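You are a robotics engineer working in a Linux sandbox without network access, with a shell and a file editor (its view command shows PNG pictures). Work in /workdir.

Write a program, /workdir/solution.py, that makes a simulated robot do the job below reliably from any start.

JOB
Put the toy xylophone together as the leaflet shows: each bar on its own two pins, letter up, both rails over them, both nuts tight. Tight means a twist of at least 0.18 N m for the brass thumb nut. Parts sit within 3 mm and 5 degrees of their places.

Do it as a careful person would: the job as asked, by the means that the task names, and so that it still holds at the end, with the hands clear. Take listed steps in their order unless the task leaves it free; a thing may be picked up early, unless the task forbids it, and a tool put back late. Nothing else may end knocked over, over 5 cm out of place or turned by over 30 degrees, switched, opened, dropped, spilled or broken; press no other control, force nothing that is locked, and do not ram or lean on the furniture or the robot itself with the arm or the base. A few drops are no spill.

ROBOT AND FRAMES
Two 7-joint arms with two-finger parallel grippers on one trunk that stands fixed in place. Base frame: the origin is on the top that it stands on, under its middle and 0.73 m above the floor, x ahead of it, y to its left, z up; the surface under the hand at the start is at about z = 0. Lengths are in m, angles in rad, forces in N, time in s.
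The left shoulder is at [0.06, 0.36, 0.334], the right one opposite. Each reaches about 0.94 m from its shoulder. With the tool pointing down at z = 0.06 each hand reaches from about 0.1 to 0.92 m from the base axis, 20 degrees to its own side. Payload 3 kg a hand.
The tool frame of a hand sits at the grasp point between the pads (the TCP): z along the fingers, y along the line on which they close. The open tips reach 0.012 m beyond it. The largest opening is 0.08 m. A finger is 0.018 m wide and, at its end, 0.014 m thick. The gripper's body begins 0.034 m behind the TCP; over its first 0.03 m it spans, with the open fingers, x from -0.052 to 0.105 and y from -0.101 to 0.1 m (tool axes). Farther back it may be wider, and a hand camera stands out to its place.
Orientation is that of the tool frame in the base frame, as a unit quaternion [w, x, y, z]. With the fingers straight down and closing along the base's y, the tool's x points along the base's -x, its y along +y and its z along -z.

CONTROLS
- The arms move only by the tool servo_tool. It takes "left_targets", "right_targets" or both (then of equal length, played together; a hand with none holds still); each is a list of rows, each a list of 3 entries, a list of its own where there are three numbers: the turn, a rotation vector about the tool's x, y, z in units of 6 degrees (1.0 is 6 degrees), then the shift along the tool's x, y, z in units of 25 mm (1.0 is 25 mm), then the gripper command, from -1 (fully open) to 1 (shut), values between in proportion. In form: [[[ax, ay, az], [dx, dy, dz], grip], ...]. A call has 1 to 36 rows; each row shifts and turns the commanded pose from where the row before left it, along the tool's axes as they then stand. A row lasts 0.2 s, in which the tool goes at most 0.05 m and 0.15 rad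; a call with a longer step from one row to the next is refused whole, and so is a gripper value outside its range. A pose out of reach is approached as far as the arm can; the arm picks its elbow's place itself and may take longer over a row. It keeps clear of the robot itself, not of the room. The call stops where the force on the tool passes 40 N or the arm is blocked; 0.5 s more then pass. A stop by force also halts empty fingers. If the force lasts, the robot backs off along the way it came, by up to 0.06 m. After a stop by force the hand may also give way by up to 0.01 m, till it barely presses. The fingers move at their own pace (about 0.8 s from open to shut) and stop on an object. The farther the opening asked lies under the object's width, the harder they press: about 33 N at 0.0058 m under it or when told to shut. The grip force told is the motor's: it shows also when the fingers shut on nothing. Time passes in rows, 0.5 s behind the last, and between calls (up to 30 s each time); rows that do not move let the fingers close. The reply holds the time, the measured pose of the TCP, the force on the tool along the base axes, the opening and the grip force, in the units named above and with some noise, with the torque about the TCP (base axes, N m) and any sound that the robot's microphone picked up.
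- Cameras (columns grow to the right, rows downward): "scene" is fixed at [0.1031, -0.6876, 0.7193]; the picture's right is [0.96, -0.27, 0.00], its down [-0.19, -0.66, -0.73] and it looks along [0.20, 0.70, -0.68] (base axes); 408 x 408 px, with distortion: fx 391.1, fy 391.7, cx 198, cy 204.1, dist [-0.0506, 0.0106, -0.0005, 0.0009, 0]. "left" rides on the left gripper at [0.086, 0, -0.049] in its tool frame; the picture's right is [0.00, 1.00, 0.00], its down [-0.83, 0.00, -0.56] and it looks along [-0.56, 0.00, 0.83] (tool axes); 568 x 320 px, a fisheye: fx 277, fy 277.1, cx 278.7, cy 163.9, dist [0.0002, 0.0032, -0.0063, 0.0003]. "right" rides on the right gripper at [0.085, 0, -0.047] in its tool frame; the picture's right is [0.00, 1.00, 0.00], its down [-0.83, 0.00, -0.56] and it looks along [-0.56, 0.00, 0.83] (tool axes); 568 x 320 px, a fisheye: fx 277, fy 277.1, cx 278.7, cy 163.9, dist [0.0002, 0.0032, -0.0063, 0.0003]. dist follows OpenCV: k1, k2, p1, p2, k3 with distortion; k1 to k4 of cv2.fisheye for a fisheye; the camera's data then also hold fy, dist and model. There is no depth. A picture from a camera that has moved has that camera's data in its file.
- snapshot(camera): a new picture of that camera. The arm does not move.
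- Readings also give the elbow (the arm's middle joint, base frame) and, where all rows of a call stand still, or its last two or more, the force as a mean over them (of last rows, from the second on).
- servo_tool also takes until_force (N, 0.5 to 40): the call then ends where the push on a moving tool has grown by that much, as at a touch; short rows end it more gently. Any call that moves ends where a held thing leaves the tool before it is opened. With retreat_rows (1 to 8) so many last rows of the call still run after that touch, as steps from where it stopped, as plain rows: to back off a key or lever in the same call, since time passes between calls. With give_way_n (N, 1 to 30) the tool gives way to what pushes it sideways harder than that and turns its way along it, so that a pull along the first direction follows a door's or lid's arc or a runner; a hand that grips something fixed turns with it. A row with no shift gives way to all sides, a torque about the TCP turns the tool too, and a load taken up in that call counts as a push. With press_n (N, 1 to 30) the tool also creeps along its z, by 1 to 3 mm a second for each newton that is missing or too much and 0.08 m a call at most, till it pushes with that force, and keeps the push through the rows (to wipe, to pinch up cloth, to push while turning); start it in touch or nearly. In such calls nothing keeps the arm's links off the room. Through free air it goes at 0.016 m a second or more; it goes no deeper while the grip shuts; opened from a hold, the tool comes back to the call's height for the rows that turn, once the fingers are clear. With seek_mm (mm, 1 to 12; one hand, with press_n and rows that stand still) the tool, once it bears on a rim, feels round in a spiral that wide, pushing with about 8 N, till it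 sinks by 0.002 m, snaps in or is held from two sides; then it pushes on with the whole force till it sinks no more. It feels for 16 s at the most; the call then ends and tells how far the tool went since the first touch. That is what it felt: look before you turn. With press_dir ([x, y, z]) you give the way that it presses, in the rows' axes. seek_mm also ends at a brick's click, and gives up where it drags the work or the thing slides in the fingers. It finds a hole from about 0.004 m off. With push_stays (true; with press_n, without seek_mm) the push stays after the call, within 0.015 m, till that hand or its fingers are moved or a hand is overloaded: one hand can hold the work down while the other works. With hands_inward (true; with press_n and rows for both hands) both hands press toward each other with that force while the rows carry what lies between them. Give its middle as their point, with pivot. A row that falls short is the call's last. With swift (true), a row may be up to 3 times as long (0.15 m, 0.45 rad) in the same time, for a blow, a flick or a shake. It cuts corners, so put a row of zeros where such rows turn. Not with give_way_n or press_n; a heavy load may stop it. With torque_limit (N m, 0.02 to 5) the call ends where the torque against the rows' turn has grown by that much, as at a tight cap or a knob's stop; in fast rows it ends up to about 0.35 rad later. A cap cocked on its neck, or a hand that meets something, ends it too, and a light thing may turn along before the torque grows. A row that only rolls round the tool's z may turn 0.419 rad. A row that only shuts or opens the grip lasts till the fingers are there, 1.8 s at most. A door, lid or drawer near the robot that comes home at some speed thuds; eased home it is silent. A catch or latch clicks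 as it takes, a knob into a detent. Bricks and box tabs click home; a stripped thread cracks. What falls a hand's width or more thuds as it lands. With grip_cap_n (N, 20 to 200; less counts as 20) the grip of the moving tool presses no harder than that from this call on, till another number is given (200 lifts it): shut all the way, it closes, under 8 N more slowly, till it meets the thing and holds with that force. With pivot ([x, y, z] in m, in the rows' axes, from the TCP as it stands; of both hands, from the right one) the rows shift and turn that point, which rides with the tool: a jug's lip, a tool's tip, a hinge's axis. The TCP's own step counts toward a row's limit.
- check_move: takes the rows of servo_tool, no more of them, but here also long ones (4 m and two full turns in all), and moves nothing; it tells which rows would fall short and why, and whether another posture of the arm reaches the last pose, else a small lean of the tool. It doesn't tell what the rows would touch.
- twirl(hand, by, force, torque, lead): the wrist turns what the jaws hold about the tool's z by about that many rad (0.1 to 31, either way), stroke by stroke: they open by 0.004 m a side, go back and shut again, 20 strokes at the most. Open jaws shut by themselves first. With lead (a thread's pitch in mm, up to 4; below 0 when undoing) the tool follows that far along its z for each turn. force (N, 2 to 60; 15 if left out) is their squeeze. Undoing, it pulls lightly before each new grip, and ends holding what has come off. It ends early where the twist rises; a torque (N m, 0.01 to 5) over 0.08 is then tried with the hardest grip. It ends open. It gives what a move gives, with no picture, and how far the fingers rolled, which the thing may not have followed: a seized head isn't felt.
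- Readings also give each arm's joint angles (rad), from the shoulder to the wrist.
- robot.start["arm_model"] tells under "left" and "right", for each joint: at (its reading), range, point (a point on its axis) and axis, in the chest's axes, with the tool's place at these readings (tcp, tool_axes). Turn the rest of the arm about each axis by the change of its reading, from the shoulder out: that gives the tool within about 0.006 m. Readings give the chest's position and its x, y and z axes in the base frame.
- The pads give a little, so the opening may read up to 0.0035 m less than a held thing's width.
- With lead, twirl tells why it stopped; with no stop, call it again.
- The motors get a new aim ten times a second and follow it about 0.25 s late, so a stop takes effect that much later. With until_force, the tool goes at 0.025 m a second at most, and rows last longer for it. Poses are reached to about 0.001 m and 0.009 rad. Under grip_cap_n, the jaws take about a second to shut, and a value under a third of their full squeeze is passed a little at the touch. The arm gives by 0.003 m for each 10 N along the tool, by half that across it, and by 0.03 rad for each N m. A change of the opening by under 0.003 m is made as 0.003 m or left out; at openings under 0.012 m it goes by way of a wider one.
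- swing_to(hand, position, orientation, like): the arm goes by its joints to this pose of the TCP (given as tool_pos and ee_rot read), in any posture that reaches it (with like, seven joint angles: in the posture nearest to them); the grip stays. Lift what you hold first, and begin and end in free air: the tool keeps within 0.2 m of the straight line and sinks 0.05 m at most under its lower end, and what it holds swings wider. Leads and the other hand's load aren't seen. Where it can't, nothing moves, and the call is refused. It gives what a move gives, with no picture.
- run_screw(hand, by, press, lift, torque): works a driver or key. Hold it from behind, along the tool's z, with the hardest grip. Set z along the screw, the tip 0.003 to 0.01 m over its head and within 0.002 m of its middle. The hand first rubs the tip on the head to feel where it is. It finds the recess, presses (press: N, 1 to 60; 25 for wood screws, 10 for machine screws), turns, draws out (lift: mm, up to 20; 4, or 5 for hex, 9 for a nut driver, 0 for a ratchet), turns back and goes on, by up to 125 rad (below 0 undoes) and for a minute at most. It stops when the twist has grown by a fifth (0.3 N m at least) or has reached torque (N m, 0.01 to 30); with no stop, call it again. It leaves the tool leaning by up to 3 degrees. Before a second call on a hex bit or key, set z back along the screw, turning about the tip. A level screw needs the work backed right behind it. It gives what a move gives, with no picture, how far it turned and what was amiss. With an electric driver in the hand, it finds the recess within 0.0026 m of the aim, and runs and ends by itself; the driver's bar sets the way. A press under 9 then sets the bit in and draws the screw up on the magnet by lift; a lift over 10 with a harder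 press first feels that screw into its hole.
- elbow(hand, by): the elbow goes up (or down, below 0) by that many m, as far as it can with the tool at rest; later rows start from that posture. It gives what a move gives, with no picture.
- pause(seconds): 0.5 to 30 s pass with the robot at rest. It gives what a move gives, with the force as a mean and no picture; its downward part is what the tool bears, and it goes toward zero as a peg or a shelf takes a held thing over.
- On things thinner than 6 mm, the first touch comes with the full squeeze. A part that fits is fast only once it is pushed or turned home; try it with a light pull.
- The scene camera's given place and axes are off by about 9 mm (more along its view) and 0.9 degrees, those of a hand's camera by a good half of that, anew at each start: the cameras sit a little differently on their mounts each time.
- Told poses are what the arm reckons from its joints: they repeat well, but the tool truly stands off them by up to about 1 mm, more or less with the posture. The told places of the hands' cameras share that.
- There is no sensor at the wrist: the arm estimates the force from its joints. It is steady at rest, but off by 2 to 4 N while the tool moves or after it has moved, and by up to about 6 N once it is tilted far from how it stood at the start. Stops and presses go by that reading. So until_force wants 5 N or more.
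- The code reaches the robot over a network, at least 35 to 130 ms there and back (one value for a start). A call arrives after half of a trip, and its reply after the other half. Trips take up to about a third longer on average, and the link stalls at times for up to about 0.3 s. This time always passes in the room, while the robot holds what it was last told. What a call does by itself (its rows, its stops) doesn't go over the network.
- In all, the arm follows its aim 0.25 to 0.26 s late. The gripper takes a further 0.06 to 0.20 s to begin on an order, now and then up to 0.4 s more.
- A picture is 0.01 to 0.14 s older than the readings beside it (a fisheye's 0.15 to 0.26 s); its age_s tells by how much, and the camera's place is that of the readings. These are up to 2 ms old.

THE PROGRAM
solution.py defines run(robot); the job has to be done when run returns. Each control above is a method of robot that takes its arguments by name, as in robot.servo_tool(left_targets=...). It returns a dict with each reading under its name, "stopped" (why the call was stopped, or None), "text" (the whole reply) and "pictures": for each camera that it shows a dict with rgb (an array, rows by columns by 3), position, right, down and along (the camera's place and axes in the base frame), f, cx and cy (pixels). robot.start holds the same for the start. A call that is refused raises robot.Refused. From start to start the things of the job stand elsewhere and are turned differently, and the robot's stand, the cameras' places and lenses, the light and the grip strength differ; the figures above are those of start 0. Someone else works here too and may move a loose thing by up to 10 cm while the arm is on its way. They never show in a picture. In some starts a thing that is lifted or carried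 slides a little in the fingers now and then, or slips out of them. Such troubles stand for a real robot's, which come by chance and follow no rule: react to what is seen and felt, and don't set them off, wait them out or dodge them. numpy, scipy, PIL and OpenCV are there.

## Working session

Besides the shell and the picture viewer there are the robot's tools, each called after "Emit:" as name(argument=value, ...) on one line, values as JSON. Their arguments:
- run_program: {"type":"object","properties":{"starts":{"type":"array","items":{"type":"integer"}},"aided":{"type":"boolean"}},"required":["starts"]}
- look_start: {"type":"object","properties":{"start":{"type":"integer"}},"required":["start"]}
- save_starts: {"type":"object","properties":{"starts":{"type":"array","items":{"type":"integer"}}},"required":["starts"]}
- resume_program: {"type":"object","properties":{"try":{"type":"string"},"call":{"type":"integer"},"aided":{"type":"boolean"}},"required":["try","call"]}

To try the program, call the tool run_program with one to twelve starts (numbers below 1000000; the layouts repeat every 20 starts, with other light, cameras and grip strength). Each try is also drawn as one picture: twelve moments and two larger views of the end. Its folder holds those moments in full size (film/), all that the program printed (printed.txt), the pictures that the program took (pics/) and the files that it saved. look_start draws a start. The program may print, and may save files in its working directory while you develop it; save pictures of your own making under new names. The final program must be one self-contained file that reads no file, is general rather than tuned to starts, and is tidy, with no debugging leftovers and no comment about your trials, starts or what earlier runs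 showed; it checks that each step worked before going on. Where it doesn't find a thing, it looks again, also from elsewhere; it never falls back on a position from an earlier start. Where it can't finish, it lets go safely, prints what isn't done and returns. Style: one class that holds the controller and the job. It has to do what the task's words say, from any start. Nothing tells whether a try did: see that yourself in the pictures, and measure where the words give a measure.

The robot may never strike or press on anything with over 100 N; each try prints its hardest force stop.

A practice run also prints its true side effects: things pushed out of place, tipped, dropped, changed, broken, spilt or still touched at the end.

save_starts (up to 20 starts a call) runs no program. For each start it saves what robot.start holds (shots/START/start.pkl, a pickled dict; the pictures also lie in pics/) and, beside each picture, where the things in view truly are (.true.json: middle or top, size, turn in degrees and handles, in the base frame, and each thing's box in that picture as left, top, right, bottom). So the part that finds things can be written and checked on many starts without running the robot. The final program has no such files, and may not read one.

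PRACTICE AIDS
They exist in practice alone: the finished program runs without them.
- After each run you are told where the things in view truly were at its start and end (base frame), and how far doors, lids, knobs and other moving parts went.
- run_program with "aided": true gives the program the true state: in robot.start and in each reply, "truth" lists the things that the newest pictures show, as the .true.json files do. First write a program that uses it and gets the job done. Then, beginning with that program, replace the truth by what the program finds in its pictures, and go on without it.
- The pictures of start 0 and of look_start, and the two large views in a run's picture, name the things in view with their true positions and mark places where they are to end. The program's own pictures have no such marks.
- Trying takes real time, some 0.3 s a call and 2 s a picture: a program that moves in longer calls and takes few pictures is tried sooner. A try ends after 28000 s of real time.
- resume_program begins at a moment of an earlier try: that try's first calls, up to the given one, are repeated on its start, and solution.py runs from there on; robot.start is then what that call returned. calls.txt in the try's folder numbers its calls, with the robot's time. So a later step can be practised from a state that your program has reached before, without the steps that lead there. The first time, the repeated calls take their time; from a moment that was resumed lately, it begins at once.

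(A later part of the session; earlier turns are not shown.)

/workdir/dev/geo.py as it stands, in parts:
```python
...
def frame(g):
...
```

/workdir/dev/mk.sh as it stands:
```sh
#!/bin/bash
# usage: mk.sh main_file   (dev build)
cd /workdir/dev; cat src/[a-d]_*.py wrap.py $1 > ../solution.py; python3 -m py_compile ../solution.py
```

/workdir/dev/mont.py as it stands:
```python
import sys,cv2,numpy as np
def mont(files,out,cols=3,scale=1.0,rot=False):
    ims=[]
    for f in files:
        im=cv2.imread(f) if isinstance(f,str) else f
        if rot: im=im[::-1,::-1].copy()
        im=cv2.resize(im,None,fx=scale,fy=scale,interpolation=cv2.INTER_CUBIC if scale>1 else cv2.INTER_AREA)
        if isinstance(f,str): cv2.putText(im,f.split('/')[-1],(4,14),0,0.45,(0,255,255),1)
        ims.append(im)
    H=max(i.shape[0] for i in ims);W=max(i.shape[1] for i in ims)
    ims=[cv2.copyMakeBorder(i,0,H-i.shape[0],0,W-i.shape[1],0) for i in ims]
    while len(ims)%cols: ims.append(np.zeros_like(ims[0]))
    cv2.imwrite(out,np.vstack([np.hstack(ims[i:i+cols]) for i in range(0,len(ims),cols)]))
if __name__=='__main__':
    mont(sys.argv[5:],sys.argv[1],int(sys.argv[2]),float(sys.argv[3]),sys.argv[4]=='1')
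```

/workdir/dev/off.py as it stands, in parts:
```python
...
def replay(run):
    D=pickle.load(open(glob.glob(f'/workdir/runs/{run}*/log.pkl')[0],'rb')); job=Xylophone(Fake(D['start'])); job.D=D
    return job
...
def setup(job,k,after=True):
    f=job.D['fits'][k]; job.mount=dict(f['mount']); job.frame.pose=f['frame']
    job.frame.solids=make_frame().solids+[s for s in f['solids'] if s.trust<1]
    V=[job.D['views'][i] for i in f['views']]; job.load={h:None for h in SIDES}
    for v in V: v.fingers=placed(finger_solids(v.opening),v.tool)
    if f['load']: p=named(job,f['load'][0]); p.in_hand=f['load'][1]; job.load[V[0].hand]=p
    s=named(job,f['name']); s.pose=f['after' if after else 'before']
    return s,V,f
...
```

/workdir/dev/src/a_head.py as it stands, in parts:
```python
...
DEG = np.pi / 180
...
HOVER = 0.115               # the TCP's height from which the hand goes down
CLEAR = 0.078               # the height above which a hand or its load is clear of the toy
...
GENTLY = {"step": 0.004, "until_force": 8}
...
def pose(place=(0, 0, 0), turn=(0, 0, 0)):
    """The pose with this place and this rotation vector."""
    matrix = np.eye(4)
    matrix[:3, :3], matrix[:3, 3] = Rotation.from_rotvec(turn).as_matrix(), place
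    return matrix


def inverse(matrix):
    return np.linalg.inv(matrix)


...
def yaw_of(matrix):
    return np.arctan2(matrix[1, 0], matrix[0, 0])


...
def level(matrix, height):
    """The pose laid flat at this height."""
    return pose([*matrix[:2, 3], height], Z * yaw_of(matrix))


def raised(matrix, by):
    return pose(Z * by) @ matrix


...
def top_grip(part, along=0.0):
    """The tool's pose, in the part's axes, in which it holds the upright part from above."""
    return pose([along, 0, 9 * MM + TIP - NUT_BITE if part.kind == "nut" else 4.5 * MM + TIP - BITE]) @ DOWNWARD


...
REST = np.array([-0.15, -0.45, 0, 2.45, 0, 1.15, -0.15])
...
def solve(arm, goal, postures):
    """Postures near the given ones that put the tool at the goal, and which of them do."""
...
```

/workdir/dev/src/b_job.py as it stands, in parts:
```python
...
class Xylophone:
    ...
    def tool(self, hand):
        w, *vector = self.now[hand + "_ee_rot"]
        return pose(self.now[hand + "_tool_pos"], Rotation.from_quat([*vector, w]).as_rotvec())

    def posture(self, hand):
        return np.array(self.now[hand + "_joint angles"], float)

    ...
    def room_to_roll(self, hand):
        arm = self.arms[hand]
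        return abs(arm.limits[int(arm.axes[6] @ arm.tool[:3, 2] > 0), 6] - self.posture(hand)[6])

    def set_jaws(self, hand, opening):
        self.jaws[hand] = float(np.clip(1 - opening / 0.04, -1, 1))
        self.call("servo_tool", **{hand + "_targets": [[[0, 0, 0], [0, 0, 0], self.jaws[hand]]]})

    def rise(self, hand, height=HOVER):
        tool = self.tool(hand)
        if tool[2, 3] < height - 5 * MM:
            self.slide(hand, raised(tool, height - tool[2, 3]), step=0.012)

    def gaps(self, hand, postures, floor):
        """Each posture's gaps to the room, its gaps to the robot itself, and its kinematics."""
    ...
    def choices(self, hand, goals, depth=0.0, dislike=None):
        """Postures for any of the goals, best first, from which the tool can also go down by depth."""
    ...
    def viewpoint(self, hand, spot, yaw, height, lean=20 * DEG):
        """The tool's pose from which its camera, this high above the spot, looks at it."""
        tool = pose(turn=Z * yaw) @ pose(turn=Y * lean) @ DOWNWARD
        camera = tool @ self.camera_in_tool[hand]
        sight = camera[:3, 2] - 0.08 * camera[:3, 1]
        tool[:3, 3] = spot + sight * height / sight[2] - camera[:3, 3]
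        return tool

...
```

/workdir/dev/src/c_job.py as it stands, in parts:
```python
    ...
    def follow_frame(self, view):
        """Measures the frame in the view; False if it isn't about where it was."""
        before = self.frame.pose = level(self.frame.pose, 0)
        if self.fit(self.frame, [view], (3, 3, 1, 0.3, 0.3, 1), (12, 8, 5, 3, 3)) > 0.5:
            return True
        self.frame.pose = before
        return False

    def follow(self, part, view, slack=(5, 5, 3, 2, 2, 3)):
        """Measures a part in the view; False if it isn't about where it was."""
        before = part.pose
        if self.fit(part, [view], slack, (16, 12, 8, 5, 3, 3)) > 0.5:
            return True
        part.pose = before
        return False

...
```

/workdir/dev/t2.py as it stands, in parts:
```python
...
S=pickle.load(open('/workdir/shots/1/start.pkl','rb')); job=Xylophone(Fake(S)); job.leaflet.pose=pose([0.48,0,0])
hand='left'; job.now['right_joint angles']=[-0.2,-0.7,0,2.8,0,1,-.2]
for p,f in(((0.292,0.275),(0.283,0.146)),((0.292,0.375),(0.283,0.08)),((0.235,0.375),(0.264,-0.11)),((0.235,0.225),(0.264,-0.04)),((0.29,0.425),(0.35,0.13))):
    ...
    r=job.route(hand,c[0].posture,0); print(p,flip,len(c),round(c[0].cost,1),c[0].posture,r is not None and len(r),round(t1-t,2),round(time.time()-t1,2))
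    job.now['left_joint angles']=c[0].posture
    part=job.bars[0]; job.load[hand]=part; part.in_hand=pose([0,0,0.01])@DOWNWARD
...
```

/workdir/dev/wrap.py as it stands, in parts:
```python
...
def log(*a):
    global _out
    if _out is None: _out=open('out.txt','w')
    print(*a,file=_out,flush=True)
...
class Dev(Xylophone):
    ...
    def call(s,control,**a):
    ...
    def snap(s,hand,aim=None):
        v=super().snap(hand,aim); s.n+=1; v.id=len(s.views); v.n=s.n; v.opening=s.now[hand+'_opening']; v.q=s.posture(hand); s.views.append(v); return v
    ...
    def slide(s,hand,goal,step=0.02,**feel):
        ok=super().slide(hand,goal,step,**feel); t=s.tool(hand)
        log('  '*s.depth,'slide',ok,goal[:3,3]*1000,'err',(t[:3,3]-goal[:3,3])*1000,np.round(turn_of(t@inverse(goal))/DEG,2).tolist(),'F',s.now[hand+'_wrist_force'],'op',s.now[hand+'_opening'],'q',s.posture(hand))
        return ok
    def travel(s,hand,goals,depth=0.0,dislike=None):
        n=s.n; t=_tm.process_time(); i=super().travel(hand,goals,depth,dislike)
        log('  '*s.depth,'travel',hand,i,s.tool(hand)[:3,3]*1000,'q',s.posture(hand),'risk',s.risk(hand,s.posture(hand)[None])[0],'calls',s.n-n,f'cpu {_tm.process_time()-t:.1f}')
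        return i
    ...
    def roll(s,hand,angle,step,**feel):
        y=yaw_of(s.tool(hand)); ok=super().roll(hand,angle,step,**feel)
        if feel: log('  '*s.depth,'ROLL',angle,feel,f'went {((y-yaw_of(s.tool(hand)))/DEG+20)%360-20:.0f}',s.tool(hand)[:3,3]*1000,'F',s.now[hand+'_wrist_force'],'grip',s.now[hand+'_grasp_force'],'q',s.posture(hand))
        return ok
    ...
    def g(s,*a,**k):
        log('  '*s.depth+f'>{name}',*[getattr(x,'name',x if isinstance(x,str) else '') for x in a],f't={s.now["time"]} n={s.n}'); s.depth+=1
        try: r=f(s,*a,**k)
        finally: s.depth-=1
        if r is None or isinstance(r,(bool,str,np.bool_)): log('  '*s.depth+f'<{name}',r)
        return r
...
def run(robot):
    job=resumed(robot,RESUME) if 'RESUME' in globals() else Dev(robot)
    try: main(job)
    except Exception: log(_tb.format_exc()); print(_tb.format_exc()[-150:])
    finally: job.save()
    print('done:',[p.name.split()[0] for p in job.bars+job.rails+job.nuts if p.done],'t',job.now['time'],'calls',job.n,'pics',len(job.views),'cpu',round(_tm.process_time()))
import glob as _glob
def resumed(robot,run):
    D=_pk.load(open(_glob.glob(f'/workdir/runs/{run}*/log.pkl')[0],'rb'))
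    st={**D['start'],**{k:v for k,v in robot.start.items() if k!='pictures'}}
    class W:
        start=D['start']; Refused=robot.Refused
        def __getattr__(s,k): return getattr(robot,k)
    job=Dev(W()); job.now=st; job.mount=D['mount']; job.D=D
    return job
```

```bash
cd /workdir/dev && cat off.py; ls ../runs
```

```text
import sys,pickle,time,glob; sys.path.insert(0,'/workdir/dev')
import numpy as np
src=''.join(open(f).read() for f in sorted(glob.glob('/workdir/dev/src/[a-d]_*.py')))
exec(compile(src,'sol','exec'))
from mont import mont
np.set_printoptions(precision=2,suppress=True,linewidth=200)
class Fake:
    Refused=RuntimeError
    def __init__(s,start): s.start=start
def old_views(job,L):
    V=[]
    for tag,c,r in L[1:]:
        job.now.update(r['state']); lens=r['pictures'][c]
        V.append(Record(tag=tag,hand=c,lens=lens,told=job.told_camera(lens),tool=job.tool(c),fingers=placed(finger_solids(0.08),job.tool(c))))
    return V
def draw(job,view,subjects,scale=2,reach=2):
    im=cv2.resize(view.lens['rgb'][...,::-1],None,fx=scale,fy=scale,interpolation=cv2.INTER_CUBIC)
    for s in subjects:
        e=job.edges(s,view,reach)
        if e:
            for u,k,o in zip(e.spots,e.strength,e.offsets):
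                cv2.circle(im,tuple(((u+.5)*scale-.5).round().astype(int)),1 if scale>1.6 else 0,(0,255,0) if k>0 and abs(o)<1.2 else (0,0,255),-1)
    return im
def replay(run):
    D=pickle.load(open(glob.glob(f'/workdir/runs/{run}*/log.pkl')[0],'rb')); job=Xylophone(Fake(D['start'])); job.D=D
    return job
def named(job,name): return [p for p in [job.frame,job.leaflet]+job.bars+job.rails+job.nuts if p.name==name][0]
def setup(job,k,after=True):
    f=job.D['fits'][k]; job.mount=dict(f['mount']); job.frame.pose=f['frame']
    job.frame.solids=make_frame().solids+[s for s in f['solids'] if s.trust<1]
    V=[job.D['views'][i] for i in f['views']]; job.load={h:None for h in SIDES}
    for v in V: v.fingers=placed(finger_solids(v.opening),v.tool)
    if f['load']: p=named(job,f['load'][0]); p.in_hand=f['load'][1]; job.load[V[0].hand]=p
    s=named(job,f['name']); s.pose=f['after' if after else 'before']
    return s,V,f
def show(run,groups,scale=1.5,cols=2,out='/tmp/a.png'):
    job=replay(run); ims=[]
    for g in groups:
        im=None
        for k in np.atleast_1d(g):
            s,V,f=setup(job,k); v=V[0]
            if im is None: im=cv2.resize(v.lens['rgb'][...,::-1],None,fx=scale,fy=scale,interpolation=cv2.INTER_CUBIC); y=16
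            e=job.edges(s,v,2)
            if e:
                for u,kk,o in zip(e.spots,e.strength,e.offsets): cv2.circle(im,tuple(((u+.5)*scale-.5).round().astype(int)),1,(0,255,0) if kk>0 and abs(o)<1.5 else (0,0,255),-1)
            cv2.putText(im,f"#{k} {s.name} {f['support']:.2f}",(4,y),0,0.5,(0,255,255),1); y+=16
        ims.append(im)
    mont(ims,out,cols,1)
002_start7
003_start0
004_start0
005_start0
006_start1
006_start11
006_start15
006_start5
006_start6
006_start7
007_start11
008_start2
009_start2
010_start2
011_start11
011_start15
011_start5
011_start7
012_start15
012_start5
012_start7
012_start8
013_start11
013_start15
013_start5
013_start8
014_start11
015_start8
016_start8
017_start8
018_start8
019_start8
020_start11
020_start15
020_start5
020_start8
```

```bash
cd /workdir/dev && for r in 013_start5 013_start8 012_start5 012_start7 012_start8 012_start15; do echo == $r; grep -h "twirl\|TWIRL\|rolled\|>tighten\|<tighten\|NOTE" ../runs/$r/out.txt | grep -v "NOTE head\|joints allow" | cut -c1-330 | head -24; done; grep -n "twirl" ../runs/013_start5/calls.txt | cut -c1-300; cat m3.py | head -30
```

```text
== 013_start5
 NOTE the right tool went since the first touch [0.0008, 0.0004, -0.006]
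 NOTE fingers rolled 12.601
 NOTE strokes 5
TWIRL {'by': 12.6, 'lead': 1.0, 'torque': 0.25} [259.7  14.9  80.8] 701.3 0.0389 [0.0, 0.1, -2.9] [0.04, -0.03, -0.06] [ 0.4  0.3  0.6  2.6 -0.4  0.3  1. ]
 NOTE fingers rolled 12.601
 NOTE strokes 5
TWIRL {'by': 12.6, 'lead': 1.0, 'torque': 0.25} [259.1  13.   78.7] 753.7 0.0389 [-0.6, -1.2, -1.9] [0.02, 0.17, 0.12] [ 0.6  0.2  0.4  2.6 -0.3  0.3  0.9]
 NOTE fingers rolled 12.601
 NOTE strokes 5
TWIRL {'by': 12.6, 'lead': 1.0, 'torque': 0.25} [258.4  13.   76.7] 806.7 0.0388 [-0.9, -1.1, -2.1] [0.05, -0.01, 0.05] [ 0.7  0.2  0.3  2.6 -0.2  0.3  0.9]
 STOP twirl the twist at the wrist rose to the torque asked for
 NOTE fingers rolled 4.59
 NOTE strokes 9
TWIRL {'by': 12.6, 'lead': 1.0, 'torque': 0.25} [256.   12.3  76.3] 876.4 0.0389 [-1.0, -0.1, -2.4] [-0.06, 0.0, 0.03] [ 1.1  0.2 -0.   2.7  0.   0.3 -0.4]
 NOTE the right tool went since the first touch [-0.0014, -0.001, -0.0062]
 NOTE fingers rolled 12.601
 NOTE strokes 5
TWIRL {'by': 12.6, 'lead': 1.0, 'torque': 0.25} [324.3   1.9  80.5] 980.5 0.0394 [-1.3, 0.5, -2.5] [-0.1, 0.03, 0.01] [ 1.2  0.2 -0.2  2.6  0.1  0.3  0.2]
 NOTE fingers rolled 12.601
 NOTE strokes 6
TWIRL {'by': 12.6, 'lead': 1.0, 'torque': 0.25} [325.1  -0.3  80.3] 1034.6 0.0392 [-1.0, 0.2, -1.3] [-0.01, -0.11, 0.0] [ 1.   0.2 -0.1  2.6  0.1  0.3  0.3]
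 NOTE fingers rolled 12.601
 NOTE strokes 6
TWIRL {'by': 12.6, 'lead': 1.0, 'torque': 0.25} [325.2  -2.3  78.7] 1088.3 0.0391 [-1.5, 0.1, -0.9] [-0.17, -0.11, -0.08] [ 1.1  0.2 -0.1  2.6  0.1  0.3  0.3]
== 013_start8
 NOTE the left tool went since the first touch [0.0012, -0.0047, -0.0022]
 NOTE stops so far 1, the hardest at 40 N
 NOTE stops so far 1, the hardest at 40 N
 NOTE stops so far 1, the hardest at 40 N
 NOTE fingers rolled 12.601
 NOTE strokes 6
TWIRL {'by': 12.6, 'lead': 1.0, 'torque': 0.25} [240.5  -1.4  79.1] 722.0 0.0394 [-0.2, -3.4, 0.1] [0.17, -0.06, -0.09] [-0.7 -0.5  2.   2.6  1.   0.5 -1.5]
 NOTE stops so far 1, the hardest at 40 N
 NOTE stops so far 1, the hardest at 40 N
 NOTE stops so far 1, the hardest at 40 N
 NOTE fingers rolled 12.601
 NOTE strokes 6
TWIRL {'by': 12.6, 'lead': 1.0, 'torque': 0.25} [240.9   0.7  79.6] 773.6 0.0394 [0.0, -2.2, 0.0] [0.27, 0.0, -0.01] [-0.8 -0.4  2.   2.6  1.   0.5 -1.6]
 NOTE stops so far 1, the hardest at 40 N
 NOTE stops so far 1, the hardest at 40 N
 NOTE stops so far 1, the hardest at 40 N
 NOTE fingers rolled 12.601
 NOTE strokes 6
TWIRL {'by': 12.6, 'lead': 1.0, 'torque': 0.25} [241.1   3.9  77.1] 825.6 0.0394 [-1.6, -1.7, -1.1] [0.36, -0.23, -0.15] [-0.8 -0.4  2.   2.6  1.   0.5 -1.6]
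 NOTE stops so far 1, the hardest at 40 N
 NOTE stops so far 1, the hardest at 40 N
 STOP twirl the grip shut on nothing
 NOTE stops so far 1, the hardest at 40 N
 NOTE fingers rolled 3.857
== 012_start5
== 012_start7
TWIRL {'by': 6.3, 'lead': 1.0, 'torque': 0.25} [237.9  59.9  86.4] time: 296.3
left_ee_ ... [('stopped', None), ('time', 296.3), ('stopped in row 9 (left hand)', "the force on the tool changed by as much as was asked; the commanded pose now lies on the row's line, as far along as the tool got"), ('stopped in row 7 (left hand)', "the force on the tool changed by as much as was asked; the commanded pose now 
fingers rolled: 6.301
TWIRL {'by': 6.3, 'lead': 1.0, 'torque': 0.25} [238.6  60.9  86.2] time: 326.7
left_ee_ ... [('stopped', None), ('time', 326.7), ('stopped in row 9 (left hand)', "the force on the tool changed by as much as was asked; the commanded pose now lies on the row's line, as far along as the tool got"), ('stopped in row 7 (left hand)', "the force on the tool changed by as much as was asked; the commanded pose now 
TWIRL {'by': 6.3, 'lead': 1.0, 'torque': 0.25} [238.9  62.9  86.7] time: 357.5
left_ee_ ... [('stopped', None), ('time', 357.5), ('stopped in row 9 (left hand)', "the force on the tool changed by as much as was asked; the commanded pose now lies on the row's line, as far along as the tool got"), ('stopped in row 7 (left hand)', "the force on the tool changed by as much as was asked; the commanded pose now 
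TWIRL {'by': 6.3, 'lead': 1.0, 'torque': 0.25} [238.7  63.4  85.9] time: 387.6
left_ee_ ... [('stopped', None), ('time', 387.6), ('stopped in row 9 (left hand)', "the force on the tool changed by as much as was asked; the commanded pose now lies on the row's line, as far along as the tool got"), ('stopped in row 7 (left hand)', "the force on the tool changed by as much as was asked; the commanded pose now 
== 012_start8
 STOP twirl the grip shut on nothing
TWIRL {'by': 6.3, 'lead': 1.0, 'torque': 0.25} [307.3  -0.6  83.6] time: 217.8
left_ee_r ... [('stopped', 'the grip shut on nothing'), ('time', 217.8), ('stopped in row 9 (right hand)', "the force on the tool changed by as much as was asked; the commanded pose now lies on the row's line, as far along as the tool got"), ('stopped in row 5 (right hand)', "the force on the tool changed by as much as was asked
fingers rolled: 0.0
 STOP twirl the jaws are shut, and hold nothing
TWIRL {'by': 6.3, 'lead': 1.0, 'torque': 0.25} [307.3  -0.6  83.6] time: 221.0
left_ee_r ... [('stopped', 'the jaws are shut, and hold nothing'), ('time', 221.0), ('stopped in row 9 (right hand)', "the force on the tool changed by as much as was asked; the commanded pose now lies on the row's line, as far along as the tool got"), ('stopped in row 5 (right hand)', "the force on the tool changed by as much a
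 STOP twirl the jaws are shut, and hold nothing
TWIRL {'by': 6.3, 'lead': 1.0, 'torque': 0.25} [307.3  -0.6  83.6] time: 224.2
left_ee_r ... [('stopped', 'the jaws are shut, and hold nothing'), ('time', 224.2), ('stopped in row 9 (right hand)', "the force on the tool changed by as much as was asked; the commanded pose now lies on the row's line, as far along as the tool got"), ('stopped in row 5 (right hand)', "the force on the tool changed by as much a
 STOP twirl the jaws are shut, and hold nothing
TWIRL {'by': 6.3, 'lead': 1.0, 'torque': 0.25} [307.3  -0.6  83.6] time: 227.4
left_ee_r ... [('stopped', 'the jaws are shut, and hold nothing'), ('time', 227.4), ('stopped in row 9 (right hand)', "the force on the tool changed by as much as was asked; the commanded pose now lies on the row's line, as far along as the tool got"), ('stopped in row 5 (right hand)', "the force on the tool changed by as much a
== 012_start15
496:496 701.3 s twirl
500:500 753.7 s twirl
504:504 806.7 s twirl
508:508 876.4 s twirl
550:550 980.5 s twirl
554:554 1034.6 s twirl
558:558 1088.3 s twirl
562:562 1127.5 s twirl
def tw(job,hand,**a):
    job.call('twirl',hand=hand,**a); log('TWIRL',a,job.tool(hand)[:3,3]*1000,job.now['time'],job.now[hand+'_opening'],job.now[hand+'_wrist_force'],job.now[hand+'_wrist_torque'],job.posture(hand))
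def main(job):
    job.set_up(); log('leaflet',_p(job.leaflet.pose))
    for parts in (job.bars, job.rails):
        job.survey(parts)
        for part in parts:
            job.put_on(part)
    job.survey(job.nuts)
    for n in job.nuts:
        if n.pose is None: job.locate(n)
        else: job.refind(n)
        log('NUT',_p(n.pose),tilt_of(n.pose)/DEG)
        for k in range(5):
            hand=job.pick(n)
            if hand and not job.held_squarely(n):
                job.set_down(job.turn_over(hand) if n.in_hand[2,2]>0.96 else hand); job.refind(n); log('NUT',_p(n.pose),tilt_of(n.pose)/DEG)
            elif hand: break
        goal=job.line_up(hand,n); log('MARK',job.n)
        job.slide(hand,raised(goal,(n.entry-1)*MM),step=0.001,until_force=6); log('above seat',(job.tool(hand)[2,3]-goal[2,3])*1000,'entry',n.entry)
        job.call('servo_tool',**{hand+'_targets':[[[0,0,0],[0,0,0],1.0]]*5},press_n=8,seek_mm=3); log('above seat',(job.tool(hand)[:3,3]-goal[:3,3])*1000,job.now['time'])
        job.snap(hand)
        if job.tool(hand)[2,3]-goal[2,3]>0.010: return
        job.load[hand]=None; n.pose=job.tool(hand)@n.in_hand
        for k in range(6):
            tw(job,hand,by=12.6,lead=1.0,torque=0.25); stop=job.now['stopped']
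            job.jaws[hand]=1-job.now[hand+'_opening']/0.04
            v=job.snap(hand); job.follow_frame(v); job.follow(n,v)
            if stop: break
            t=job.tool(hand); g=(pose(n.pose[:3,3])@top_grip(n))[:3,3]; job.slide(hand,pose(g,Z*(yaw_of(t)+np.pi))@DOWNWARD,step=0.002)
```

```bash
cd /workdir/dev && cat > t12.py <<'E'
from off import *
job=replay('020_start8')
s,V,f=setup(job,65)
v=V[0]
job.now['left_joint angles']=list(v.q); job.now['right_joint angles']=list(REST)
print(job.D['start'].keys())
spot=np.array([*s.pose[:2,3],0.025]); height=0.14+0.7*s.solids[0].half[0]
print(spot,height, s.solids[0].half)
for yaw in (90,0,-90,180):
    goals=[job.viewpoint('left',spot,y*DEG,height,0) for y in (yaw-25,yaw+25)]
    print(yaw,[g[:3,3] for g in goals],len(job.choices('left',goals)))
E
python3 t12.py
```

```text
dict_keys(['stopped', 'text', 'time', 'left_tool_pos', 'left_ee_rot', 'left_wrist_force', 'left_wrist_torque', 'left_opening', 'left_grasp_force', 'left_joint angles', 'left_elbow', 'right_tool_pos', 'right_ee_rot', 'right_wrist_force', 'right_wrist_torque', 'right_opening', 'right_grasp_force', 'right_joint angles', 'right_elbow', 'chest position', 'chest axes', 'truth', 'pictures', 'arm_model'])
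[0.29 0.37 0.03] 0.18795 [0.07 0.01 0.  ]
90 [array([0.28, 0.35, 0.16]), array([0.3 , 0.35, 0.16])] 0
0 [array([0.27, 0.38, 0.16]), array([0.27, 0.36, 0.16])] 0
-90 [array([0.3 , 0.39, 0.16]), array([0.28, 0.39, 0.16])] 0
180 [array([0.31, 0.36, 0.16]), array([0.31, 0.38, 0.16])] 0
```

```bash
cd /workdir/dev && cat >> t12.py <<'E'
arm=job.arms['left']; goal=goals[0]
seeds=job.chance.uniform(*arm.limits,(600,7)); q,good=solve(arm,goal,seeds); print(good.sum(), arm.limits, arm.points[0])
room,own,ch=job.gaps('left',q[good],CLEAR)
o=np.argsort(-own.min(0))[:10]
print(np.c_[room.T,own.T,q[good]][o])
E
python3 t12.py | tail -16
```

```text
dict_keys(['stopped', 'text', 'time', 'left_tool_pos', 'left_ee_rot', 'left_wrist_force', 'left_wrist_torque', 'left_opening', 'left_grasp_force', 'left_joint angles', 'left_elbow', 'right_tool_pos', 'right_ee_rot', 'right_wrist_force', 'right_wrist_torque', 'right_opening', 'right_grasp_force', 'right_joint angles', 'right_elbow', 'chest position', 'chest axes', 'truth', 'pictures', 'arm_model'])
[0.29 0.37 0.03] 0.18795 [0.07 0.01 0.  ]
90 [array([0.28, 0.35, 0.16]), array([0.3 , 0.35, 0.16])] 0
0 [array([0.27, 0.38, 0.16]), array([0.27, 0.36, 0.16])] 0
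-90 [array([0.3 , 0.39, 0.16]), array([0.28, 0.39, 0.16])] 0
180 [array([0.31, 0.36, 0.16]), array([0.31, 0.38, 0.16])] 0
0 [[-2.86 -1.73 -2.86  0.1  -2.86 -0.58 -3.65]
 [ 2.86  1.73  2.86  3.04  2.86  3.12  2.08]] [0.06 0.36 0.33]
[]
```

```bash
cd /workdir/dev && cat > t13.py <<'E'
from off import *
job=replay('020_start8')
job.now['left_joint angles']=list(REST); job.now['right_joint angles']=list(REST)
def ok(spot,h,lean,yaw):
    goals=[job.viewpoint('left',spot,y*DEG,h,lean*DEG) for y in (yaw-25,yaw+25)]
    c=job.choices('left',goals); return c[0].cost if c else 99
for xy in [(0.29,0.375),(0.29,0.3),(0.22,0.36),(0.2,0.2),(0.33,0.42),(0.15,0.05)]:
    spot=np.array([*xy,0.025]); print(xy)
    for h,lean in [(0.188,0),(0.15,0),(0.25,0),(0.188,15),(0.188,-15),(0.23,15),(0.3,0)]:
        print('  ',h,lean,np.array([ok(spot,h,lean,yaw) for yaw in (90,0,-90,180)]))
E
python3 t13.py
```

```text
(0.29, 0.375)
   0.188 0 [99 99 99 99]
   0.15 0 [3.92 3.93 4.18 3.85]
   0.25 0 [ 4.56 99.    3.95  3.45]
   0.188 15 [4.06 2.39 5.82 4.47]
   0.188 -15 [ 1.96 99.    1.53  0.92]
   0.23 15 [ 4.38  2.51 99.    4.65]
   0.3 0 [ 1.88 99.    1.7   1.28]
(0.29, 0.3)
   0.188 0 [99 99 99 99]
   0.15 0 [3.87 3.96 4.03 4.24]
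   0.25 0 [ 2.9  99.    4.76  2.82]
   0.188 15 [3.47 1.98 3.48 3.69]
   0.188 -15 [ 1.34 99.    2.11  0.9 ]
   0.23 15 [6.89 2.15 3.71 4.5 ]
   0.3 0 [ 1.42 99.    2.07  1.16]
(0.22, 0.36)
   0.188 0 [99 99 99 99]
   0.15 0 [99.   99.   99.    7.76]
   0.25 0 [99 99 99 99]
   0.188 15 [99 99 99 99]
   0.188 -15 [99.   99.    6.71  3.27]
   0.23 15 [99 99 99 99]
   0.3 0 [99.   99.   99.    4.21]
(0.2, 0.2)
   0.188 0 [99 99 99 99]
   0.15 0 [4.14 4.37 4.86 5.23]
   0.25 0 [ 6.99 99.   99.    5.05]
   0.188 15 [4.86 3.76 3.76 6.74]
   0.188 -15 [ 1.33 99.   99.    1.27]
   0.23 15 [7.1  3.85 4.04 5.82]
   0.3 0 [ 1.78 99.   99.    1.81]
(0.33, 0.42)
   0.188 0 [ 4.04 99.    3.23  3.05]
   0.15 0 [4.09 4.17 4.06 4.04]
   0.25 0 [ 2.03 99.    1.53  1.47]
   0.188 15 [1.43 1.07 2.76 2.6 ]
   0.188 -15 [ 1.27 99.    0.76  0.57]
   0.23 15 [1.46 1.12 2.86 3.29]
   0.3 0 [1.15 6.82 0.89 0.73]
(0.15, 0.05)
   0.188 0 [1.9  2.68 3.02 2.  ]
   0.15 0 [3.09 2.89 2.85 2.88]
   0.25 0 [0.88 2.6  2.52 1.  ]
   0.188 15 [2.3  0.84 0.82 2.11]
   0.188 -15 [ 0.59 99.    4.51  0.57]
   0.23 15 [3.42 0.84 0.85 1.76]
   0.3 0 [0.64 3.22 2.07 0.64]
```

```bash
cd /workdir/dev && sed -n 585,612p ../runs/020_start5/out.txt | cut -c1-220; for s in 5 15 11; do grep -n ">tighten" ../runs/020_start$s/out.txt | head -1;  done; sed -n 508,520p ../runs/020_start5/calls.txt;  sed -n 642,650p ../runs/020_start15/calls.txt; sed -n 528,536p ../runs/020_start11/calls.txt; cat m5.py
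```

```text
       slide True [261.5  14.8  95.1] err [-0.4 -0.1  0.3] [0.15, 0.03, 0.16] F [-1.8, -0.7, -2.1] op 0.025 q [-0.5  1.   1.4  2.5 -1.4  1.  -0.9]
      TRUTH [('frame', [0.296, 0.013, 0.035], 0, -94.0), ('nut', [0.261, 0.015, 0.084], 0, -104.0), ('nut', [0.409, -0.346, 0.017], 0, -140.0)]
       fit#232 v91 thumb nut 0.94 [261.5  14.9  84.8] r[   0.2    0.1 -153.6] d [-0.4 -0.2  0.2] r[ 0.   0.1 -0. ] 
       fit#233 v91 frame 0.86 [296.4  12.4   0.3] r[ -0.   -0.1 -93.8] d [-0.1  0.   0.3] r[ 0.  -0.1 -0. ] 
       slide True [261.3  14.5  91.5] err [ 0.1  0.5 -0.1] [0.19, -0.12, 0.18] F [-0.5, -0.8, -0.6] op 0.025 q [-0.5  1.   1.4  2.5 -1.4  1.  -0.9]
     slide True [261.3  14.5  84. ] err [-0.3  0.2 -0.6] [-0.17, -0.17, -0.29] F [-1.7, -1.9, -3.5] op 0.0251 q [-0.4  1.   1.3  2.5 -1.4  1.  -0.9]
     slide True [261.2  14.7 115. ] err [-0.8 -0.3  0. ] [0.11, -0.02, 0.11] F [-1.0, -0.6, -3.3] op 0.0321 q [-0.5  1.   1.4  2.5 -1.3  1.1 -0.9]
  <place True
      TRUTH [('frame', [0.295, 0.013, 0.035], 0, -94.0), ('nut', [0.261, 0.015, 0.072], 0, -104.0), ('nut', [0.409, -0.346, 0.017], 0, -140.0)]
  >check_seat thumb nut  t=690.9 n=514
     fit#234 v92 frame 0.89 [295.7  12.5   0.2] r[ -0.1  -0.1 -94. ] d [-0.  -0.7  0.2] r[ 0.  -0.1 -0.2] 
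     fit#235 v92 thumb nut 0.90 [259.7  15.5  70.6] r[ -0.1   0.1 -94. ] d [-0.4 -1.2  4.9] r[-0.2  0.1  0. ] 
  <check_seat None
  >tighten thumb nut t=690.9 n=514
     travel left 0 [260.5  14.8 115. ] q [-0.6  1.   1.5  2.6 -1.3  1.   0.3] risk [0.1] calls 3 cpu 0.8
      TRUTH [('frame', [0.295, 0.013, 0.035], 0, -94.0), ('nut', [0.261, 0.015, 0.072], 0, -104.0), ('nut', [0.409, -0.346, 0.017], 0, -140.0)]
     fit#236 v93 frame 0.86 [296.6  11.9   0. ] r[  0.1   0.  -94. ] d [0.5 1.  0. ] r[ 0.   0.1 -0. ] 
     slide True [261.9  14.3  76. ] err [-0.5 -0.4  0.1] [-0.31, -0.08, -0.0] F [-1.9, -3.0, 1.0] op 0.0367 q [-0.5  0.9  1.3  2.6 -1.4  0.9  0.9]
     STOP servo_tool stopped in row 7 (left hand): the torque grew by the amount asked; the commanded pose is now the measured one
     ROLL 3.6 {'press_n': 8, 'torque_limit': 0.2} went 28 [260.8  14.   76.1] F [0.1, -1.2, 0.6] grip 38.0 q [-0.5  0.9  1.3  2.6 -1.4  0.9  0.4]
      TRUTH [('frame', [0.295, 0.013, 0.035], 0, -94.0), ('nut', [0.261, 0.015, 0.072], 0, -133.0), ('nut', [0.409, -0.346, 0.017], 0, -140.0)]
     fit#237 v94 frame 0.84 [296.6  11.4   0.3] r[  0.    0.  -94.1] d [0.5 0.  0.3] r[ 0.   0.  -0.1] 
     slide True [261.9  13.8  76.3] err [ 0.  -0.  -0.3] [-0.24, 0.08, -0.0] F [0.5, -1.4, -0.6] op 0.0368 q [-0.5  0.9  1.3  2.6 -1.4  0.9  0.4]
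     ROLL 0.8 {'press_n': 8, 'torque_limit': 0.28} went 46 [260.7  14.1  75.9] F [-3.7, 1.5, 4.8] grip 38.0 q [-0.5  0.9  1.3  2.6 -1.4  0.9 -0.4]
      TRUTH [('frame', [0.296, 0.013, 0.035], 0, -94.0), ('nut', [0.262, 0.015, 0.072], 0, -179.0), ('nut', [0.409, -0.346, 0.017], 0, -140.0)]
     fit#238 v95 frame 0.70 [297.2  11.9   0.2] r[  0.    0.  -94.2] d [-0.5  0.6  0.2] r[-0.  0. -0.] 
     slide True [262.5  14.4  76.2] err [-0.6  0.4  0.2] [-0.0, -0.0, -0.0] F [-1.3, -0.5, -1.4] op 0.0368 q [-0.5  0.8  1.3  2.6 -1.3  0.8  0.8]
     STOP servo_tool stopped in row 5 (left hand): the torque grew by the amount asked; the commanded pose is now the measured one
598:  >tighten thumb nut t=690.9 n=514
710:  >tighten thumb nut t=866.1 n=646
549:  >tighten thumb nut t=715.4 n=532
508 693.2 s swing_to
509 694.9 s swing_to
510 696.7 s swing_to
511 699.3 s swing_to
512 701.1 s swing_to
513 702.6 s swing_to
514 703.5 s servo_tool
515 704.5 s servo_tool
516 705.5 s pause
517 705.6 s snapshot
518 708.5 s servo_tool
519 709.5 s servo_tool
520 711.3 s servo_tool
642 921.9 s snapshot
643 923.2 s servo_tool
644 924.2 s servo_tool
645 925.7 s servo_tool
646 926.7 s servo_tool
647 927.7 s pause
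648 927.8 s snapshot
649 928.9 s servo_tool
650 929.8 s servo_tool
528 736.2 s servo_tool
529 749.2 s servo_tool
530 750.7 s servo_tool
531 753.1 s servo_tool
532 754.4 s pause
533 754.5 s snapshot
534 755.7 s servo_tool
535 756.9 s servo_tool
536 764.3 s servo_tool
RESUME='013_start8'
def state(job,hand,tag,pic=True):
    job.call('pause',seconds=0.8); t=job.tool(hand)
    if pic: job.robot._r_truth=job.robot._r.snapshot(camera=hand)['truth']
    tr=job.robot._r_truth; tr=tr.get('things',tr) if isinstance(tr,dict) else tr
    job.c=[x for x in tr if 'nut' in x['name'] and x['centre'][2]>0.05][0]; f=[x for x in tr if 'frame' in x['name']][0]
    log(f'{tag:12}',t[:3,3]*1000,'yaw',round(yaw_of(t)/DEG,2),'F',job.now[hand+'_wrist_force'],'Tz',job.now[hand+'_wrist_torque'][2],job.now[hand+'_opening'],job.now[hand+'_grasp_force'],'q7',job.posture(hand)[6],*(['nut',job.c['yaw'],'frame',f['yaw']] if pic else []))
def roll(job,hand,deg,n=1,**feel):
    job.call('servo_tool',**{hand+'_targets':[[[0,0,deg/6/n],[0,0,0],job.jaws[hand]]]*n},**feel)
def main(job):
    hand='left'; job.set_jaws(hand,0.036); state(job,hand,'open'); t0=job.tool(hand)
    def centre(z=75):
        job.set_jaws(hand,0.036); state(job,hand,'open'); t=t0.copy(); t[:3,3]=[*job.c['centre'][:2],z*MM]; job.slide(hand,t,step=0.002); roll(job,hand,5); job.set_jaws(hand,0)
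    def series(n):
        v=[]
        for k in range(n): job.call('pause',seconds=0.5); v.append(job.now[hand+'_wrist_torque'][2])
        return v
    def F(n=4):
        v=[]
        for k in range(n): job.call('pause',seconds=0.6); v.append(job.now[hand+'_wrist_force']+job.now[hand+'_wrist_torque'])
        return np.mean(v,0).round(2)
    centre(); roll(job,hand,-50,10); job.set_jaws(hand,0.036); state(job,hand,'undone')
    for force in (2,2,5,8,12,16,22,40):
        job.set_jaws(hand,0.036); t=t0.copy(); t[:3,3]=[*job.c['centre'][:2],0.075]; job.slide(hand,t,step=0.002)
        job.call('twirl',hand=hand,by=0.9,force=force); job.jaws[hand]=0.1; state(job,hand,f'after {force}')
    for d in ([0,0,0.004],[0,0,0.008],[0,0.008,0],[0,-0.008,0],[0,0.008,0],[0,-0.008,0]):
        centre(); job.slide(hand,pose(d)@job.tool(hand),step=0.002); a=F(); job.set_jaws(hand,0.036); b=F(); log('moved',d,(a-b).tolist())
    centre()
    for k in range(7):
        job.slide(hand,raised(job.tool(hand),-0.001)); log('down',job.tool(hand)[2,3],F(2).tolist())
```

```bash
cd /workdir/dev && grep -n " 690.9 s\| 690.8 s" ../runs/020_start5/calls.txt; grep " 866.[01] s" ../runs/020_start15/calls.txt; grep " 715.[34] s" ../runs/020_start11/calls.txt
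python3 - <<'E'
import re
s=open('/workdir/dev/wrap.py').read()
s=s.replace("""def resumed(robot,run):
""","""def resumed(robot,run):
    if isinstance(run,dict): run=run[min(run,key=lambda t:abs(t-robot.start['time']))]
""")
s+='''
def restore(job):
    """frame pose and pieces as of the last fit before the resumed moment"""
    vs=job.D['views']; fs=[f for f in job.D['fits'] if f['name']=='frame' and vs[f['views'][0]].lens.get('t',None) is None and vs[f['views'][0]].n<=job.resume_n]
    f=fs[-1]; job.frame.pose=f['after']; job.frame.solids=f['solids']; job.frame.looks=job.frame.looks|{s.stuff for s in f['solids'] if s.trust<1}
    job.leaflet.pose=pose([0.49,0.01,0])
'''
open('/workdir/dev/wrap.py','w').write(s)
E
grep -h "leaflet" ../runs/020_start5/out.txt | head -3
cat > m7.py <<'E'
RESUME={690.9:'020_start5',866.1:'020_start15',715.4:'020_start11'}
def tw(job,hand,**a):
    job.call('twirl',hand=hand,**a); job.jaws[hand]=1-job.now[hand+'_opening']/0.04
    log('TWIRL',a,job.tool(hand)[:3,3]*1000,job.now['time'],job.now[hand+'_opening'],job.now[hand+'_wrist_force'],job.now[hand+'_wrist_torque'],job.posture(hand))
def main(job):
    t=job.now['time']; job.resume_n=514 if t<700 else 532 if t<730 else 646; restore(job)
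    hand='left'; tool=job.tool(hand)
    nut=min(job.nuts,key=lambda n:np.linalg.norm((job.frame.pose@n.seat)[:2,3]-tool[:2,3])); nut.width=0.0252
    job.set_jaws(hand,0.037)
    seat=level(job.frame.pose,0)@nut.seat; depth=HOVER-(seat@top_grip(nut))[2,3]
    job.travel(hand,[raised(seat@pose(turn=Z*turn*DEG)@top_grip(nut),depth) for turn in (0,90,180,270)],depth)
    def centre():
        v=job.snap(hand); job.follow_frame(v); nut.pose=raised(job.frame.pose@nut.seat,0.003); job.follow(nut,v)
        log('HEIGHT',(inverse(job.frame.pose@nut.seat)@nut.pose)[:3,3]*1000)
        stud=(job.frame.pose@nut.seat)[:3,3]
        job.slide(hand,pose(stud,Z*(yaw_of(job.tool(hand))+np.pi))@top_grip(nut),**GENTLY)
    for k in range(5):
        centre()
        tw(job,hand,by=12.6,lead=1.0,torque=0.07,force=10)
        if job.now['stopped']: break
    centre(); tw(job,hand,by=2,lead=1.0,torque=0.07,force=10)
    for k in range(4):
        job.set_jaws(hand,0.037)
        lacking=0.7+0.9-job.room_to_roll(hand)
        if lacking>0: job.roll(hand,-lacking,0.4)
        centre(); job.jaws[hand]=1.0
        job.call('servo_tool',**{hand+'_targets':[[[0,0,0],[0,0,0],1.0]]},grip_cap_n=22)
        job.slide(hand,raised(job.tool(hand),-0.003),step=0.002)
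        job.roll(hand,0.7,0.07,**({'torque_limit':0.22} if k>1 else {'swift':False}))
        log('OPENING',job.now[hand+'_opening'],job.now[hand+'_wrist_torque'])
    job.set_jaws(hand,0.037); job.snap(hand); job.rise(hand); job.snap(hand)
E
./mk.sh m7.py
```

```text
506:506 690.9 s pause
507:507 690.9 s snapshot
611 866.1 s pause
515 715.4 s pause
```

Emit:
resume_program(try="020_start5", call=507, aided=true)

```text
start 5: the program ran to its end; ended at 758 s after 44 calls; force stops 1, the hardest at 40 N; side effects: none; picture: runs/021_start5/film.png
truly, at the start (base frame, m): xylophone frame middle [0.296, 0.012, 0.035], turned -94.0 degrees; blue tone bar middle [0.292, 0.225, 0.021], turned -90.0 degrees; red tone bar middle [0.292, 0.275, 0.021], turned -90.0 degrees; pink tone bar middle [0.292, 0.325, 0.021], turned -90.0 degrees; yellow tone bar middle [0.292, 0.375, 0.021], turned -90.0 degrees; keeper rail middle [0.35, 0.425, 0.021], turned 0.0 degrees; green tone bar middle [0.293, -0.204, 0.021], turned -90.0 degrees; purple tone bar middle [0.293, -0.254, 0.021], turned -90.0 degrees; orange tone bar middle [0.293, -0.304, 0.021], turned -90.0 degrees; teal tone bar middle [0.293, -0.354, 0.021], turned -90.0 degrees; keeper rail middle [0.35, -0.404, 0.021], turned 0.0 degrees; brass thumb nut middle [0.5, 0.326, 0.011], turned 80.0 degrees; brass thumb nut middle [0.409, -0.346, 0.017], turned -140.0 degrees; xylophone leaflet middle [0.602, 0.01, 0.133], turned -90.0 degrees; pale parts board middle [0.345, -0.304, 0.01], turned -90.0 degrees; window handle middle [0.779, 0.107, 0.644], turned to 0.0 degrees (shut 0.0, open 90.0)
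truly, at the end (base frame, m): xylophone frame middle [0.296, 0.013, 0.035], turned -94.0 degrees; blue tone bar middle [0.292, -0.041, 0.036], turned -94.0 degrees; red tone bar middle [0.304, 0.132, 0.036], turned -94.0 degrees; pink tone bar middle [0.288, -0.107, 0.036], turned -94.0 degrees; yellow tone bar middle [0.299, 0.066, 0.036], turned -94.0 degrees; keeper rail middle [0.261, 0.015, 0.053], turned -90.0 degrees; green tone bar middle [0.298, 0.033, 0.036], turned -94.0 degrees; purple tone bar middle [0.291, -0.074, 0.036], turned -94.0 degrees; orange tone bar middle [0.301, 0.099, 0.036], turned -93.0 degrees; teal tone bar middle [0.295, -0.008, 0.036], turned -94.0 degrees; keeper rail middle [0.331, 0.01, 0.053], turned 83.0 degrees; brass thumb nut middle [0.261, 0.015, 0.072], turned -101.0 degrees; brass thumb nut middle [0.409, -0.346, 0.017], turned -140.0 degrees; xylophone leaflet middle [0.602, 0.01, 0.133], turned -90.0 degrees; dark parts board middle [0.345, 0.325, 0.01], turned -90.0 degrees; pale parts board middle [0.345, -0.304, 0.01], turned -90.0 degrees
truly, parts that move: window handle turns from 0 (shut) to 90 (open) degrees: 0 at the start, 0 to 0 on the way, 0 at the end
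done: [] t 757.7 calls 44 pics 8 cpu 4
```

Emit:
resume_program(try="020_start11", call=515, aided=true)

```text
start 11: the program ran to its end; ended at 1057 s after 62 calls; force stops 1, the hardest at 40 N; side effects: none; picture: runs/022_start11/film.png
truly, at the start (base frame, m): xylophone frame middle [0.224, -0.041, 0.035], turned 180.0 degrees; blue tone bar middle [0.293, 0.225, 0.021], turned -90.0 degrees; red tone bar middle [0.293, 0.275, 0.021], turned -90.0 degrees; pink tone bar middle [0.293, 0.325, 0.021], turned -90.0 degrees; yellow tone bar middle [0.293, 0.375, 0.021], turned -90.0 degrees; keeper rail middle [0.35, 0.425, 0.021], turned 0.0 degrees; green tone bar middle [0.287, -0.19, 0.021], turned -93.0 degrees; purple tone bar middle [0.285, -0.239, 0.021], turned -93.0 degrees; orange tone bar middle [0.282, -0.289, 0.021], turned -93.0 degrees; teal tone bar middle [0.279, -0.339, 0.021], turned -93.0 degrees; keeper rail middle [0.334, -0.392, 0.021], turned -3.0 degrees; brass thumb nut middle [0.468, 0.261, 0.017], turned -152.0 degrees; brass thumb nut middle [0.423, -0.195, 0.017], turned 121.0 degrees; xylophone leaflet middle [0.608, 0.008, 0.133], turned -91.0 degrees; pale parts board middle [0.334, -0.292, 0.01], turned -93.0 degrees; window sash middle [0.852, -0.043, 0.685], turned to 0.0 degrees (shut 0.0, open 80.0)
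truly, at the end (base frame, m): xylophone frame middle [0.227, -0.041, 0.035], turned 167.0 degrees; blue tone bar middle [0.176, -0.028, 0.036], turned 166.0 degrees; red tone bar middle [0.344, -0.069, 0.036], turned 167.0 degrees; pink tone bar middle [0.111, -0.013, 0.036], turned 166.0 degrees; yellow tone bar middle [0.279, -0.053, 0.036], turned 167.0 degrees; keeper rail middle [0.236, -0.007, 0.052], turned -10.0 degrees; green tone bar middle [0.247, -0.046, 0.036], turned 166.0 degrees; purple tone bar middle [0.143, -0.021, 0.036], turned 167.0 degrees; orange tone bar middle [0.311, -0.061, 0.036], turned 167.0 degrees; teal tone bar middle [0.207, -0.036, 0.036], turned 166.0 degrees; keeper rail middle [0.219, -0.074, 0.053], turned 163.0 degrees; brass thumb nut middle [0.235, -0.007, 0.066], turned -8.0 degrees; brass thumb nut middle [0.423, -0.195, 0.017], turned 121.0 degrees; pale parts board middle [0.334, -0.292, 0.01], turned -93.0 degrees; dark parts board middle [0.345, 0.325, 0.01], turned -90.0 degrees; xylophone leaflet middle [0.608, 0.008, 0.133], turned -91.0 degrees
truly, parts that move: window sash turns from 0 (shut) to 80 (open) degrees: 0 at the start, 0 to 0 on the way, 0 at the end
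done: [] t 1057.0 calls 62 pics 12 cpu 6
```

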